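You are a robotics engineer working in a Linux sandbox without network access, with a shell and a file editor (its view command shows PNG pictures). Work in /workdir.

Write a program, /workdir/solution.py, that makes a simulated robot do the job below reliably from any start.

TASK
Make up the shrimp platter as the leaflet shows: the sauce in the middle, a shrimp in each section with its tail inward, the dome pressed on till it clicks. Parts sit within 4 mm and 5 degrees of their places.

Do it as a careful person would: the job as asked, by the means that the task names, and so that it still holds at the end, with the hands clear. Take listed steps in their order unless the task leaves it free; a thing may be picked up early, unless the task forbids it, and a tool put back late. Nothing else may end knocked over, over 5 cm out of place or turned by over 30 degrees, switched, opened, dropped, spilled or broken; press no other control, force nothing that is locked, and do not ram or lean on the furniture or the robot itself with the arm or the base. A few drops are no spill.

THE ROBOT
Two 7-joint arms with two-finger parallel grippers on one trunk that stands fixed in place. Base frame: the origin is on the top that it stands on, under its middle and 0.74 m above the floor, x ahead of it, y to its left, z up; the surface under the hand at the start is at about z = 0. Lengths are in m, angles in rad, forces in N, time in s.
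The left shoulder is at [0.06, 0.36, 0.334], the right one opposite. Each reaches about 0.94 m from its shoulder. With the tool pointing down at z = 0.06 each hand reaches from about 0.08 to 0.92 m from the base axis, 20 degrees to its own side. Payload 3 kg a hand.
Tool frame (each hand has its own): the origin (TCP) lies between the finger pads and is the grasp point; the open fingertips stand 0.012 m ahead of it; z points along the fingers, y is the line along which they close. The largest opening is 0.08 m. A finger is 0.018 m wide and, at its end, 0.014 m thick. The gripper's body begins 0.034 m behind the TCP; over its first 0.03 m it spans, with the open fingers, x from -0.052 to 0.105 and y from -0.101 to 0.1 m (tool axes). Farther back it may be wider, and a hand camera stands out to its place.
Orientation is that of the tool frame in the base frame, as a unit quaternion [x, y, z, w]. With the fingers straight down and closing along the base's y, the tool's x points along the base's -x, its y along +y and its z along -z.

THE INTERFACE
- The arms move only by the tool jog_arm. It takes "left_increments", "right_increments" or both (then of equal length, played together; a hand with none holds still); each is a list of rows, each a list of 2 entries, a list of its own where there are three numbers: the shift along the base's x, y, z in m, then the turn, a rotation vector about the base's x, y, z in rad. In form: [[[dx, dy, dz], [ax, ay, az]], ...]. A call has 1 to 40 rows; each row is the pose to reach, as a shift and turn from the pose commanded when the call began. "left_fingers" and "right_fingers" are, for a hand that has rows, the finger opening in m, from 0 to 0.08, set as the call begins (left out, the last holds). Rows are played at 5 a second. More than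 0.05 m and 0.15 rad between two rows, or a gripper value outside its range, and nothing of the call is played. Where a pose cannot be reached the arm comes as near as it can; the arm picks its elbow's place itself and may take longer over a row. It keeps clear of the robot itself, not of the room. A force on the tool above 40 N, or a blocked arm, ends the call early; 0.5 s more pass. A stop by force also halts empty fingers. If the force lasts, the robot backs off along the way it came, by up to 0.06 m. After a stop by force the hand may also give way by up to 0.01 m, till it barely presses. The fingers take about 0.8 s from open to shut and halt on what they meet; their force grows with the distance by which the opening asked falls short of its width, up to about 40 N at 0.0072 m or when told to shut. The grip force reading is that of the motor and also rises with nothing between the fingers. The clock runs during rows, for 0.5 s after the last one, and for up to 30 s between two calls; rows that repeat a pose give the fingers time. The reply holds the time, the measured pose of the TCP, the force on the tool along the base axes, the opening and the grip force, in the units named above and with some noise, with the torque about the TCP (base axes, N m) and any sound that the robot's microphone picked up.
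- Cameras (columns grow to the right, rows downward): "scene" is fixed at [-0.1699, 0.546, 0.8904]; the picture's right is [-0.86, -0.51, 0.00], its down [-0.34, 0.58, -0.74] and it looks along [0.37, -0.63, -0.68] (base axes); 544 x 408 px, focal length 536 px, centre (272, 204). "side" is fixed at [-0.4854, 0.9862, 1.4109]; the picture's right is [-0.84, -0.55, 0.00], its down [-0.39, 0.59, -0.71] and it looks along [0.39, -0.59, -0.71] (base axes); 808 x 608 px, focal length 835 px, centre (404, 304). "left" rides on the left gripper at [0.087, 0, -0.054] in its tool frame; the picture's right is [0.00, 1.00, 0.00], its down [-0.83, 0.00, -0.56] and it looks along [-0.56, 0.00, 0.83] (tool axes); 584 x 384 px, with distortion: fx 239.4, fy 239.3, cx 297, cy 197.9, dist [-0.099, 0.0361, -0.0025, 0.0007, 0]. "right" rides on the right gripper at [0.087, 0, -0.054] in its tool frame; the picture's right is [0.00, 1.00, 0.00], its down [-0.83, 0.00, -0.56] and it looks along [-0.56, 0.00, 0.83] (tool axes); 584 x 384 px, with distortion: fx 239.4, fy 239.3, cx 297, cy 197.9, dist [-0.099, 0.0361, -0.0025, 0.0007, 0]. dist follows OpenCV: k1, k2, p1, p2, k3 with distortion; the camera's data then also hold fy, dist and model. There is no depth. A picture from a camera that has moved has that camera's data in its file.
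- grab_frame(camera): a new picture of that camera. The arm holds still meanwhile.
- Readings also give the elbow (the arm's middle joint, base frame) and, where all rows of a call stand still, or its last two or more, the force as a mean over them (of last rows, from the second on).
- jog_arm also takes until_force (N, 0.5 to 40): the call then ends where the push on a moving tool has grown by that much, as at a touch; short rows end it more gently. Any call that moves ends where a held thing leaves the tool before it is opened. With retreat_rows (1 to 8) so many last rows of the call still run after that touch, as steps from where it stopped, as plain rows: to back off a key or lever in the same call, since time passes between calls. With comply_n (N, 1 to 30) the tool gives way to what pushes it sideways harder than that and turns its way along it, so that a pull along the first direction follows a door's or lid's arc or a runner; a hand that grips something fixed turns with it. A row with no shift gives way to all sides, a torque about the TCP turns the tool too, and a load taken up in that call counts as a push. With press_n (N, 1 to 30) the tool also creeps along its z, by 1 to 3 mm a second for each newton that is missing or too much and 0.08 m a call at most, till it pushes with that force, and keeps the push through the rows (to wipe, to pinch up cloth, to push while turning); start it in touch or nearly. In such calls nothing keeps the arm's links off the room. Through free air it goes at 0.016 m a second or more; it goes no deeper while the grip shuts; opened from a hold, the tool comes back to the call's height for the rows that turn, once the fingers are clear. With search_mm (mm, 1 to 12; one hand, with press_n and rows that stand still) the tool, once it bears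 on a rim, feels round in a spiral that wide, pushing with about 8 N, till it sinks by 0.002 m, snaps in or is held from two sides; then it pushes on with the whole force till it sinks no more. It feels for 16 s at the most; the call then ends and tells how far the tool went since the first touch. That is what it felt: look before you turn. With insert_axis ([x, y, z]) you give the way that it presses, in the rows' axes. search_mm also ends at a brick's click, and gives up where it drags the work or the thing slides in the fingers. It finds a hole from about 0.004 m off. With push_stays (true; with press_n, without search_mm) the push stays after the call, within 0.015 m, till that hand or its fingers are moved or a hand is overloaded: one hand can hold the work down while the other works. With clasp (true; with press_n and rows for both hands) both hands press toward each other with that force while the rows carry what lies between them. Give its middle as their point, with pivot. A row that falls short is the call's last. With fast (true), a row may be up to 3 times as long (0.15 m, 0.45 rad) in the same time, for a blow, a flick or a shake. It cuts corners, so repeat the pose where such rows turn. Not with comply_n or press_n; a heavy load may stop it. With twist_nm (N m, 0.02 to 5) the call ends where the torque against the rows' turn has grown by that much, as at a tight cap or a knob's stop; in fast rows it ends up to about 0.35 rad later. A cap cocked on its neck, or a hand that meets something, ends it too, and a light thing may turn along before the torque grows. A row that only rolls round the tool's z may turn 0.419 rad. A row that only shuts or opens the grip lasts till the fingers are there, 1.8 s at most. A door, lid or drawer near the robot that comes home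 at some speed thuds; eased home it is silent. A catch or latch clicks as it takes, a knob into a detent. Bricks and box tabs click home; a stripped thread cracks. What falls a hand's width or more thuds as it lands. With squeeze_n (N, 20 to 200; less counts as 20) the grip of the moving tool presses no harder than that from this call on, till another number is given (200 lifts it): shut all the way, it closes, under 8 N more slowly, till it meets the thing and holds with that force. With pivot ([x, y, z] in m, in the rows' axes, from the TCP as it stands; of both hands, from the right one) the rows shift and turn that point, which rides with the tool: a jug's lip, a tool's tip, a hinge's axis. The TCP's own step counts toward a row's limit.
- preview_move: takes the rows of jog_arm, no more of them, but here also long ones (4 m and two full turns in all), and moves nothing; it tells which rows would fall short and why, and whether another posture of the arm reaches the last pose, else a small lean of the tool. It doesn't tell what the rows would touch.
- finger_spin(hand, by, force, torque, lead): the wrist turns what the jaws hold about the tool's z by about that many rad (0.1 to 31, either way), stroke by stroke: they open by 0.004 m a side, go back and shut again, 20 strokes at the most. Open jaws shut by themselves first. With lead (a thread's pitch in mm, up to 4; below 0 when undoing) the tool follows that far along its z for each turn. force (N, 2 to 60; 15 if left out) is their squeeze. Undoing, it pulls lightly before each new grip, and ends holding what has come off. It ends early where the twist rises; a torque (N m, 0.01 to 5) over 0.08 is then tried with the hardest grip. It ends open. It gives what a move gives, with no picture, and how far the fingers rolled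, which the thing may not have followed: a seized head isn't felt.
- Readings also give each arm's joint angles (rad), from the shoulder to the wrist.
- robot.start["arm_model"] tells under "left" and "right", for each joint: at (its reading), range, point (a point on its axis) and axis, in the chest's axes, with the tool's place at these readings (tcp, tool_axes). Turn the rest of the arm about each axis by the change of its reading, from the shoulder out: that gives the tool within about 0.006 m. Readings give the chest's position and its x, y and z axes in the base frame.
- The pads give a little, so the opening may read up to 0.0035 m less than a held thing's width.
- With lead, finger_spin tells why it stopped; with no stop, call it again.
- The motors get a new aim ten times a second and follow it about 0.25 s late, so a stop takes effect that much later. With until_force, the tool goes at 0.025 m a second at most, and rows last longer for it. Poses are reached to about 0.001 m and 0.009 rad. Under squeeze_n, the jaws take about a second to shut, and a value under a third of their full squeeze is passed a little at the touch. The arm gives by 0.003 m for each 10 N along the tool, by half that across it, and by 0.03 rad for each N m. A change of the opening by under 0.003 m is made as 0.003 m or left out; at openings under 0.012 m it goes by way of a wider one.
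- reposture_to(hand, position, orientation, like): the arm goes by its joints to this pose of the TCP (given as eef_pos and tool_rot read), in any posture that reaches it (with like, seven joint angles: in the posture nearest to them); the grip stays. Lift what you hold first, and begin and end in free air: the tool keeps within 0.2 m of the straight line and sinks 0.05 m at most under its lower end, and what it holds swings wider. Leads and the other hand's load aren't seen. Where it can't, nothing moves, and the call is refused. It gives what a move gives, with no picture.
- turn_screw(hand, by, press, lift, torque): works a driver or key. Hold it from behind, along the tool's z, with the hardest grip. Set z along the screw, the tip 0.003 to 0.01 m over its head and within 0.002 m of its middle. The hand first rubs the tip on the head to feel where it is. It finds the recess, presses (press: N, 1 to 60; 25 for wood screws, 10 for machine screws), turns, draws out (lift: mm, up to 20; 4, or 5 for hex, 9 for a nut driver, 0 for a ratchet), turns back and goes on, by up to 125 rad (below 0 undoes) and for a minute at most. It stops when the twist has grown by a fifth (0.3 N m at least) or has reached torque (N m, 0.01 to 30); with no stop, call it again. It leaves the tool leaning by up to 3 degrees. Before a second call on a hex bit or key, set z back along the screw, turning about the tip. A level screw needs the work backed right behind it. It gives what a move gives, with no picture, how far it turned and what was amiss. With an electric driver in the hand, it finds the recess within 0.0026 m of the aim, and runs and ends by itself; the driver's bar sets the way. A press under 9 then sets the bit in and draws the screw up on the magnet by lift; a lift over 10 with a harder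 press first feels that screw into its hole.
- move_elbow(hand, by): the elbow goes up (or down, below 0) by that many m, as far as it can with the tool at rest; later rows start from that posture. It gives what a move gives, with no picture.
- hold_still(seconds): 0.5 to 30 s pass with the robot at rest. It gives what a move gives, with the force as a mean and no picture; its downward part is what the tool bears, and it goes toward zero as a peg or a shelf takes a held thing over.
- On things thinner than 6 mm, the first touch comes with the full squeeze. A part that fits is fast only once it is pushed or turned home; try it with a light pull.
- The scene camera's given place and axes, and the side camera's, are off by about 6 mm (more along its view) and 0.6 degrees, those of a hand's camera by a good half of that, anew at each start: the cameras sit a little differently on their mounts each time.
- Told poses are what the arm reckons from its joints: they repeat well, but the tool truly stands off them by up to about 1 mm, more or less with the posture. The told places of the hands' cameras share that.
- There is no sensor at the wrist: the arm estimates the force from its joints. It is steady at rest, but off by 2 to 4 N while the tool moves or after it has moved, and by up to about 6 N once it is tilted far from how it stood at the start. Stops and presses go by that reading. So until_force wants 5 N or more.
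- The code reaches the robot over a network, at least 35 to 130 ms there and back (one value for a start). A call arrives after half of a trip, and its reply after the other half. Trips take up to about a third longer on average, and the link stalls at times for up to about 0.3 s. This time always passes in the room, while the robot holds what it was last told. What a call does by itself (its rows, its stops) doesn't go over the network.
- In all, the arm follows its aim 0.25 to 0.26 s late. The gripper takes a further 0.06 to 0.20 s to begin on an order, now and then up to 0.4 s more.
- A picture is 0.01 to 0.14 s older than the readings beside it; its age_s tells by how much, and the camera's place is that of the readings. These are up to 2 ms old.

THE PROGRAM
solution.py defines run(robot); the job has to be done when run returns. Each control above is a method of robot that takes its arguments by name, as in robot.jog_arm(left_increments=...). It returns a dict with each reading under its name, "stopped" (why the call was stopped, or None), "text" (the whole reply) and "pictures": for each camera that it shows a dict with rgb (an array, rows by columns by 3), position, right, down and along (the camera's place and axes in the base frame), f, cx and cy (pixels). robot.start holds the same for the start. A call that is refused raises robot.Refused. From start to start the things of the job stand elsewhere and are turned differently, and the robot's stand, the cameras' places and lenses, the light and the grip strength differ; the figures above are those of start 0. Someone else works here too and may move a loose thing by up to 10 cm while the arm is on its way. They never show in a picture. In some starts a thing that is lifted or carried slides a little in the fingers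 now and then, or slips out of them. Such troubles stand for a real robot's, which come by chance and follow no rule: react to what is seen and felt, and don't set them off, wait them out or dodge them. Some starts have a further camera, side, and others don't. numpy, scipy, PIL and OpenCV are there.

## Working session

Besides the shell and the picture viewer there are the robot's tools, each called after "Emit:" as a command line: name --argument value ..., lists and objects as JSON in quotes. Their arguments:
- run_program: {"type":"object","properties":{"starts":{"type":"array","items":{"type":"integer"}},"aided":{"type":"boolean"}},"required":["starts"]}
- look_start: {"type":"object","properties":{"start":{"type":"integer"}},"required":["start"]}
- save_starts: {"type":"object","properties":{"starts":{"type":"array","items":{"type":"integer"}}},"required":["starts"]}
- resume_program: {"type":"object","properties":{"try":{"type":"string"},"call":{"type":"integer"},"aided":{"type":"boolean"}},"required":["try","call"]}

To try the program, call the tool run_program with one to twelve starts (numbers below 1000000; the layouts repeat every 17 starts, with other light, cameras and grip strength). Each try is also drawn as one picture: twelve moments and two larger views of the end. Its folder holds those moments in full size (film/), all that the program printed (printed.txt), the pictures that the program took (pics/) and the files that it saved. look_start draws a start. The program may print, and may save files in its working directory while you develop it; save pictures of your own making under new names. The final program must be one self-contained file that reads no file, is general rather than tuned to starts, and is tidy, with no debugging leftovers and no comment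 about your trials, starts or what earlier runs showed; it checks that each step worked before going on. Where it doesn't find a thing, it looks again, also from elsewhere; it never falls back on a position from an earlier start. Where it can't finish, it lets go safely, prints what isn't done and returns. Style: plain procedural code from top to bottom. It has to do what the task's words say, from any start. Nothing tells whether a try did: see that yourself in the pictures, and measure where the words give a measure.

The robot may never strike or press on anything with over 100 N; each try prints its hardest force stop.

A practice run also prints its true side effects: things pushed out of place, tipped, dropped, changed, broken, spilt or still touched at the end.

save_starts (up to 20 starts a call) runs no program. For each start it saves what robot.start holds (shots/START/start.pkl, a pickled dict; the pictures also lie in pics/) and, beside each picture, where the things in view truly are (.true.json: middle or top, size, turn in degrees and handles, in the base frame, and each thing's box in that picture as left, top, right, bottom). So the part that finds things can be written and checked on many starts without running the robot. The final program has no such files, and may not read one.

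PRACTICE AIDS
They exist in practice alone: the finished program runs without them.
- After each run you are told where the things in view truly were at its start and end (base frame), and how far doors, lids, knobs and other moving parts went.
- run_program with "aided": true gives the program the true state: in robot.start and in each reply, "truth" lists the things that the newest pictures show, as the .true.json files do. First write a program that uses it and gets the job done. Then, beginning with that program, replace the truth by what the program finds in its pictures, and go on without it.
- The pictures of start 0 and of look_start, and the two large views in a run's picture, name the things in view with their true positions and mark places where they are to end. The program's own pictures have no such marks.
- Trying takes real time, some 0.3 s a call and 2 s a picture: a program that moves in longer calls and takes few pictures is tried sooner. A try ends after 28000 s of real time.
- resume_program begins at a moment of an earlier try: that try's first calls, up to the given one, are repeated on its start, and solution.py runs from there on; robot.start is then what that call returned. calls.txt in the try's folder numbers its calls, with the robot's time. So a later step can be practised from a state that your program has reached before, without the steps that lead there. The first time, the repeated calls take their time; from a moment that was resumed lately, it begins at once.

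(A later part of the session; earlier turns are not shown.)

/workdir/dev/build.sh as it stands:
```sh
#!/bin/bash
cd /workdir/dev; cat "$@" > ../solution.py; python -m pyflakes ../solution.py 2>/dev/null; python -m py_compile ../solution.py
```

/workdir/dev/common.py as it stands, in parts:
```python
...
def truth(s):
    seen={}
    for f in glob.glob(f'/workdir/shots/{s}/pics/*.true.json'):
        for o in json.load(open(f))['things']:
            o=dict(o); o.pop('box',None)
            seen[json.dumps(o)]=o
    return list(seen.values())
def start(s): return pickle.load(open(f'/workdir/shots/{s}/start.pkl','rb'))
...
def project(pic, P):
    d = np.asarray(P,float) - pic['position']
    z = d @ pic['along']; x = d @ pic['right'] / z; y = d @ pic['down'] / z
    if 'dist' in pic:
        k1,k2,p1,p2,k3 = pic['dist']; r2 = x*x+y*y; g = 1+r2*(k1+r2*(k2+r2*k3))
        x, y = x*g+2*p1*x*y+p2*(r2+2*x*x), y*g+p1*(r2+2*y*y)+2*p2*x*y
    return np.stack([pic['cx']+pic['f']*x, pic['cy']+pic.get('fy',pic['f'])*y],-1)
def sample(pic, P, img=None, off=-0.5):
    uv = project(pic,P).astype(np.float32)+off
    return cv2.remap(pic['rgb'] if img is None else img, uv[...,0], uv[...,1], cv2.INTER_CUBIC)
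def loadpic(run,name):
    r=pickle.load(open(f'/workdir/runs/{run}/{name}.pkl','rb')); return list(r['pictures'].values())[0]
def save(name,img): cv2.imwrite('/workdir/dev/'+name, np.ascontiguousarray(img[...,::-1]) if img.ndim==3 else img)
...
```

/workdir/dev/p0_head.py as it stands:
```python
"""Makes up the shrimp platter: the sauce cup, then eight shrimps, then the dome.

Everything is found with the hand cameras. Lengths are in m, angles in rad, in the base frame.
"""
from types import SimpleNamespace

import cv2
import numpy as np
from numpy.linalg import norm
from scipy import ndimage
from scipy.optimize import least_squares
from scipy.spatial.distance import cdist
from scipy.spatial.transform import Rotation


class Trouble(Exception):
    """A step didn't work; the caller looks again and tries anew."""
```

```bash
cd /workdir/dev; python - <<'EOF'
from common import *
import os
R=[]
for s in sorted(int(d) for d in os.listdir('../shots')):
    st=start(s)['pictures']
    for h in('left','right'):
        im=st[h]['rgb']; R.append(((im[:250,:,1]>250).mean(),np.median(im[:250]),s,h,im))
R.sort(key=lambda a:-a[0]); print([(round(r[0],2),r[2],r[3][0]) for r in R[:10]])
A=[r[4] for r in R[:4]]
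R.sort(key=lambda a:a[1]); print([(r[1],r[2],r[3][0]) for r in R[:6]])
A+=[r[4] for r in R[:2]]
T=pickle.load(open('../runs/010_start1/truth.pkl','rb'))
A+=[loadpic('010_start1',n)['rgb'] for n in('h0','h3',sorted(f for f in os.listdir('../runs/010_start1') if f[0]=='h')[-1][:-4])]
save('m1.png',np.vstack([np.hstack(A[i:i+3]) for i in(0,3,6)]))
EOF
```

```text
[(np.float64(0.21), 114, 'l'), (np.float64(0.15), 107, 'l'), (np.float64(0.07), 13, 'l'), (np.float64(0.03), 112, 'l'), (np.float64(0.02), 109, 'l'), (np.float64(0.02), 14, 'r'), (np.float64(0.02), 114, 'r'), (np.float64(0.01), 108, 'l'), (np.float64(0.01), 111, 'l'), (np.float64(0.01), 9, 'l')]
[(np.float64(65.0), 7, 'r'), (np.float64(71.0), 106, 'r'), (np.float64(72.0), 110, 'r'), (np.float64(72.0), 119, 'r'), (np.float64(74.0), 1, 'r'), (np.float64(74.0), 113, 'r')]
```

View /workdir/dev/m1.png

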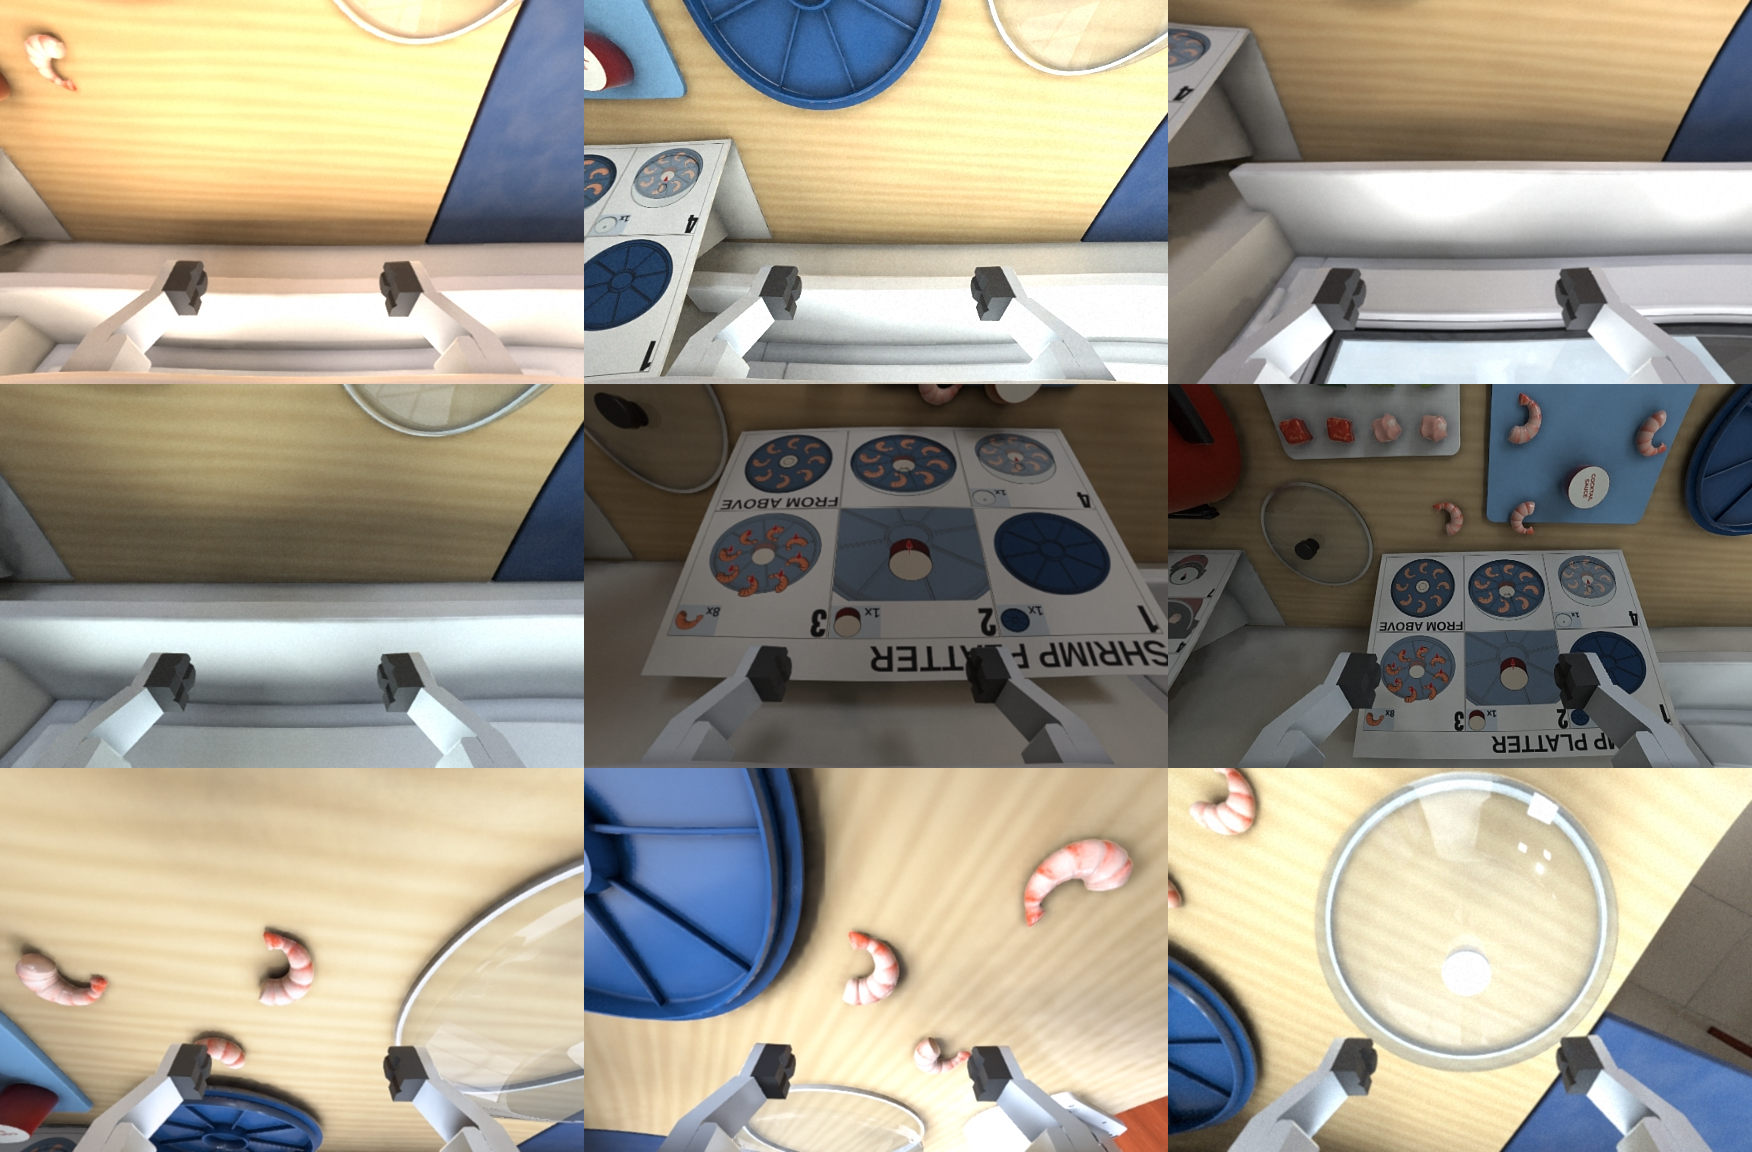

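```bash
cd /workdir/dev; ./build.sh p0_head.py p1_arm.py p2_move.py collect.py
```

```text
(no output)
```

Emit:
run_program --starts '[114,107,2,109]' --aided true

```text
start 114: the program ran to its end; ended at 118 s after 117 calls; force stops 0; side effects: none; picture: runs/014_start114/film.png
truly, at the start (base frame, m): blue shrimp platter middle [0.255, 0.15, 0.012], turned 178.0 degrees; cocktail sauce cup middle [0.467, -0.051, 0.023], turned 25.0 degrees; cooked shrimp middle [0.343, -0.109, 0.016], turned -113.0 degrees; cooked shrimp middle [0.181, -0.038, 0.008], turned -172.0 degrees; cooked shrimp middle [0.185, -0.162, 0.008], turned -157.0 degrees; cooked shrimp middle [0.268, -0.283, 0.016], turned 91.0 degrees; cooked shrimp middle [0.451, 0.035, 0.008], turned 168.0 degrees; cooked shrimp middle [0.393, -0.308, 0.016], turned 124.0 degrees; cooked shrimp middle [0.206, -0.26, 0.012], turned 113.0 degrees; cooked shrimp middle [0.506, -0.302, 0.014], turned 103.0 degrees; clear platter dome middle [0.304, 0.449, 0.042], turned 6.0 degrees; shrimp platter leaflet middle [0.642, -0.315, 0.133], turned -90.0 degrees; blue cutting board middle [0.36, -0.191, 0.004], turned -90.0 degrees
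truly, at the end (base frame, m): blue shrimp platter middle [0.255, 0.15, 0.012], turned 178.0 degrees; cocktail sauce cup middle [0.467, -0.051, 0.023], turned 25.0 degrees; cooked shrimp middle [0.343, -0.109, 0.016], turned -113.0 degrees; cooked shrimp middle [0.181, -0.038, 0.008], turned -172.0 degrees; cooked shrimp middle [0.185, -0.162, 0.008], turned -157.0 degrees; cooked shrimp middle [0.268, -0.283, 0.016], turned 91.0 degrees; cooked shrimp middle [0.451, 0.035, 0.008], turned 168.0 degrees; cooked shrimp middle [0.393, -0.308, 0.016], turned 124.0 degrees; cooked shrimp middle [0.206, -0.26, 0.012], turned 113.0 degrees; cooked shrimp middle [0.506, -0.302, 0.014], turned 103.0 degrees; clear platter dome middle [0.304, 0.449, 0.042], turned 6.0 degrees
truly, parts that move: third window sash turns from 0 (shut) to 80 (open) degrees: 0 at the start, 0 to 0 on the way, 0 at the end
plan cooked [0.268, -0.283] left 95 0 2.9 q5 -0.0 reach True dq 0.45
plan cooked [0.206, -0.26] left 180 0 3.6 q5 0.0 reach True dq 0.38

start 107: the program ran to its end; ended at 105 s after 98 calls; force stops 0; side effects: none; picture: runs/014_start107/film.png
truly, at the start (base frame, m): blue shrimp platter middle [0.365, 0.148, 0.012], turned -93.0 degrees; cocktail sauce cup middle [0.44, -0.102, 0.026], turned 82.0 degrees; cooked shrimp middle [0.449, -0.325, 0.008], turned 2.0 degrees; cooked shrimp middle [0.258, -0.175, 0.016], turned -113.0 degrees; cooked shrimp middle [0.238, -0.262, 0.016], turned -65.0 degrees; cooked shrimp middle [0.302, -0.052, 0.016], turned -96.0 degrees; cooked shrimp middle [0.344, -0.157, 0.016], turned 11.0 degrees; cooked shrimp middle [0.338, -0.273, 0.016], turned 83.0 degrees; cooked shrimp middle [0.194, -0.07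, 0.014], turned -31.0 degrees; cooked shrimp middle [0.451, -0.207, 0.016], turned -18.0 degrees; clear platter dome middle [0.327, 0.444, 0.042], turned -85.0 degrees; shrimp platter leaflet middle [0.643, -0.197, 0.133], turned -88.0 degrees; chicken piece middle [0.367, -0.36, 0.02], turned -97.0 degrees; chicken piece middle [0.367, -0.421, 0.02], turned -71.0 degrees; blue cutting board middle [0.344, -0.159, 0.004], turned -89.0 degrees; celery piece middle [0.306, -0.36, 0.017], turned -75.0 degrees
truly, at the end (base frame, m): blue shrimp platter middle [0.365, 0.148, 0.012], turned -93.0 degrees; cocktail sauce cup middle [0.44, -0.102, 0.026], turned 82.0 degrees; cooked shrimp middle [0.449, -0.325, 0.008], turned 2.0 degrees; cooked shrimp middle [0.258, -0.175, 0.016], turned -113.0 degrees; cooked shrimp middle [0.238, -0.262, 0.016], turned -65.0 degrees; cooked shrimp middle [0.302, -0.052, 0.016], turned -96.0 degrees; cooked shrimp middle [0.344, -0.157, 0.016], turned 11.0 degrees; cooked shrimp middle [0.338, -0.273, 0.016], turned 83.0 degrees; cooked shrimp middle [0.194, -0.07, 0.014], turned -31.0 degrees; cooked shrimp middle [0.387, -0.207, 0.016], turned -26.0 degrees; clear platter dome middle [0.327, 0.444, 0.042], turned -85.0 degrees
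plan cooked [0.238, -0.262] left 155 0 3.3 q5 0.0 reach True dq 0.20

start 2: the program ran to its end; ended at 118 s after 97 calls; force stops 0; side effects: none; picture: runs/014_start2/film.png
truly, at the start (base frame, m): blue shrimp platter middle [0.375, 0.188, 0.012], turned 91.0 degrees; cocktail sauce cup middle [0.391, -0.205, 0.026], turned 53.0 degrees; cooked shrimp middle [0.133, -0.059, 0.012], turned 114.0 degrees; cooked shrimp middle [0.322, -0.299, 0.008], turned -177.0 degrees; cooked shrimp middle [0.137, -0.148, 0.013], turned 80.0 degrees; cooked shrimp middle [0.214, -0.205, 0.016], turned 99.0 degrees; cooked shrimp middle [0.289, -0.201, 0.016], turned 173.0 degrees; cooked shrimp middle [0.412, -0.322, 0.008], turned -177.0 degrees; cooked shrimp middle [0.211, -0.027, 0.016], turned 83.0 degrees; cooked shrimp middle [0.258, -0.118, 0.016], turned -140.0 degrees; clear platter dome middle [0.317, 0.508, 0.042], turned -21.0 degrees; shrimp platter leaflet middle [0.592, -0.265, 0.133], turned -90.0 degrees; blue cutting board middle [0.286, -0.138, 0.004], turned -90.0 degrees; chicken piece middle [0.317, -0.36, 0.02], turned -97.0 degrees
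truly, at the end (base frame, m): blue shrimp platter middle [0.375, 0.188, 0.012], turned 91.0 degrees; cocktail sauce cup middle [0.391, -0.205, 0.026], turned 53.0 degrees; cooked shrimp middle [0.133, -0.059, 0.012], turned 114.0 degrees; cooked shrimp middle [0.322, -0.299, 0.008], turned -177.0 degrees; cooked shrimp middle [0.137, -0.148, 0.013], turned 80.0 degrees; cooked shrimp middle [0.214, -0.205, 0.016], turned 99.0 degrees; cooked shrimp middle [0.289, -0.201, 0.016], turned 173.0 degrees; cooked shrimp middle [0.412, -0.322, 0.008], turned -177.0 degrees; cooked shrimp middle [0.211, -0.027, 0.016], turned 83.0 degrees; cooked shrimp middle [0.258, -0.118, 0.016], turned -140.0 degrees; clear platter dome middle [0.317, 0.508, 0.042], turned -21.0 degrees
plan clear  [0.317, 0.508] left 150 0 2.2 q5 -1.4 reach True dq 0.65

start 109: the program ran to its end; ended at 95 s after 91 calls; force stops 0; side effects: none; picture: runs/014_start109/film.png
truly, at the start (base frame, m): blue shrimp platter middle [0.323, 0.133, 0.012], turned -91.0 degrees; cocktail sauce cup middle [0.44, -0.128, 0.026], turned 96.0 degrees; cooked shrimp middle [0.252, -0.144, 0.016], turned -146.0 degrees; cooked shrimp middle [0.052, -0.107, 0.008], turned 101.0 degrees; cooked shrimp middle [0.038, -0.233, 0.008], turned -14.0 degrees; cooked shrimp middle [0.297, -0.058, 0.016], turned -141.0 degrees; cooked shrimp middle [0.356, -0.167, 0.016], turned -108.0 degrees; cooked shrimp middle [0.345, -0.245, 0.016], turned -150.0 degrees; cooked shrimp middle [0.419, -0.329, 0.008], turned -37.0 degrees; cooked shrimp middle [0.453, -0.206, 0.014], turned -99.0 degrees; clear platter dome middle [0.413, 0.483, 0.042], turned -135.0 degrees; shrimp platter leaflet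 middle [0.59, -0.249, 0.133], turned -89.0 degrees; chicken piece middle [0.317, -0.36, 0.02], turned -97.0 degrees; blue cutting board middle [0.308, -0.16, 0.004], turned -90.0 degrees; chicken piece middle [0.317, -0.421, 0.02], turned -71.0 degrees; celery piece middle [0.256, -0.36, 0.017], turned -75.0 degrees
truly, at the end (base frame, m): blue shrimp platter middle [0.323, 0.133, 0.012], turned -91.0 degrees; cocktail sauce cup middle [0.44, -0.128, 0.026], turned 96.0 degrees; cooked shrimp middle [0.252, -0.144, 0.016], turned -146.0 degrees; cooked shrimp middle [0.052, -0.107, 0.008], turned 101.0 degrees; cooked shrimp middle [0.038, -0.233, 0.008], turned -14.0 degrees; cooked shrimp middle [0.297, -0.058, 0.016], turned -141.0 degrees; cooked shrimp middle [0.356, -0.167, 0.016], turned -108.0 degrees; cooked shrimp middle [0.345, -0.245, 0.016], turned -150.0 degrees; cooked shrimp middle [0.419, -0.329, 0.008], turned -37.0 degrees; cooked shrimp middle [0.453, -0.206, 0.014], turned -99.0 degrees; clear platter dome middle [0.413, 0.483, 0.042], turned -135.0 degrees
plan cooked [0.052, -0.107] left 95 0 1.0 q5 -0.4 reach True dq 0.43
NO PLAN [0.038, -0.233, 0.008]
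```

```bash
cd /workdir/dev; cat > ortho.py <<'EOF'
from common import *
xs=np.arange(0.70,-0.04,-0.0025); ys=np.arange(0.78,-0.62,-0.0025)
G=np.stack(np.broadcast_arrays(xs[:,None],ys[None,:],0.008),-1)
out=[]
for s in ('014_start114','010_start1','014_start107','010_start9'):
    acc=np.zeros(G.shape,np.float32); best=np.full(G.shape[:2],-1.0); F=np.zeros(G.shape,np.float32)
    for n in ('sl0','sl1','sl2','sr0','sr1','sr2'):
        p=loadpic(s,n); uv=project(p,G); d=G-p['position']; cos=(d@p['along'])/np.linalg.norm(d,axis=-1)
        ok=(cos>0.55)&(uv[...,0]>0)&(uv[...,0]<584)&(uv[...,1]>0)&((uv[...,1]<255)|((abs(uv[...,0]-297)<75)&(uv[...,1]<360)))
        o=sample(p,G,cv2.GaussianBlur(p['rgb'].astype(np.float32),(0,0),0.8)); l=np.log(np.maximum(o,0)+6)
        m=l@[1,-1.5,0.5]; b=l@[-1,0,1]
        w=ok&(b<np.percentile(b[ok],40))&(o.max(-1)<250); mw,bw=np.median(m[w]),np.median(b[w])
        if n[2]=='1': print(s,n,np.round([mw,bw],2))
        mm=np.maximum(m,mw-0.08).astype(np.float32); th=cv2.morphologyEx(mm,cv2.MORPH_TOPHAT,cv2.getStructuringElement(2,(11,11)))
        w=np.where(ok,-d[...,2]/np.linalg.norm(d,axis=-1),-1); k=w>best; acc[k]=o[k]; F[k]=np.stack([m-mw,b-bw,th],-1)[k]; best=np.maximum(best,w)
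    cm=lambda a,lo,hi: cv2.applyColorMap(np.clip((a-lo)/(hi-lo)*255,0,255).astype(np.uint8),cv2.COLORMAP_TURBO)[...,::-1]
    out.append(np.hstack([cm(F[...,0],-0.3,0.3),cm(F[...,1],-0.4,2.0),cm(F[...,2],0,0.3)]))
save('m1.png',np.vstack(out))
EOF
python ortho.py
```

```text
014_start114 sl1 [ 0.06 -0.63]
014_start114 sr1 [-0.01 -0.5 ]
010_start1 sl1 [-0.02 -0.36]
010_start1 sr1 [ 0.03 -0.36]
014_start107 sl1 [-0.02 -0.44]
014_start107 sr1 [-0.02 -0.41]
010_start9 sl1 [ 0.02 -0.44]
010_start9 sr1 [ 0.03 -0.43]
```

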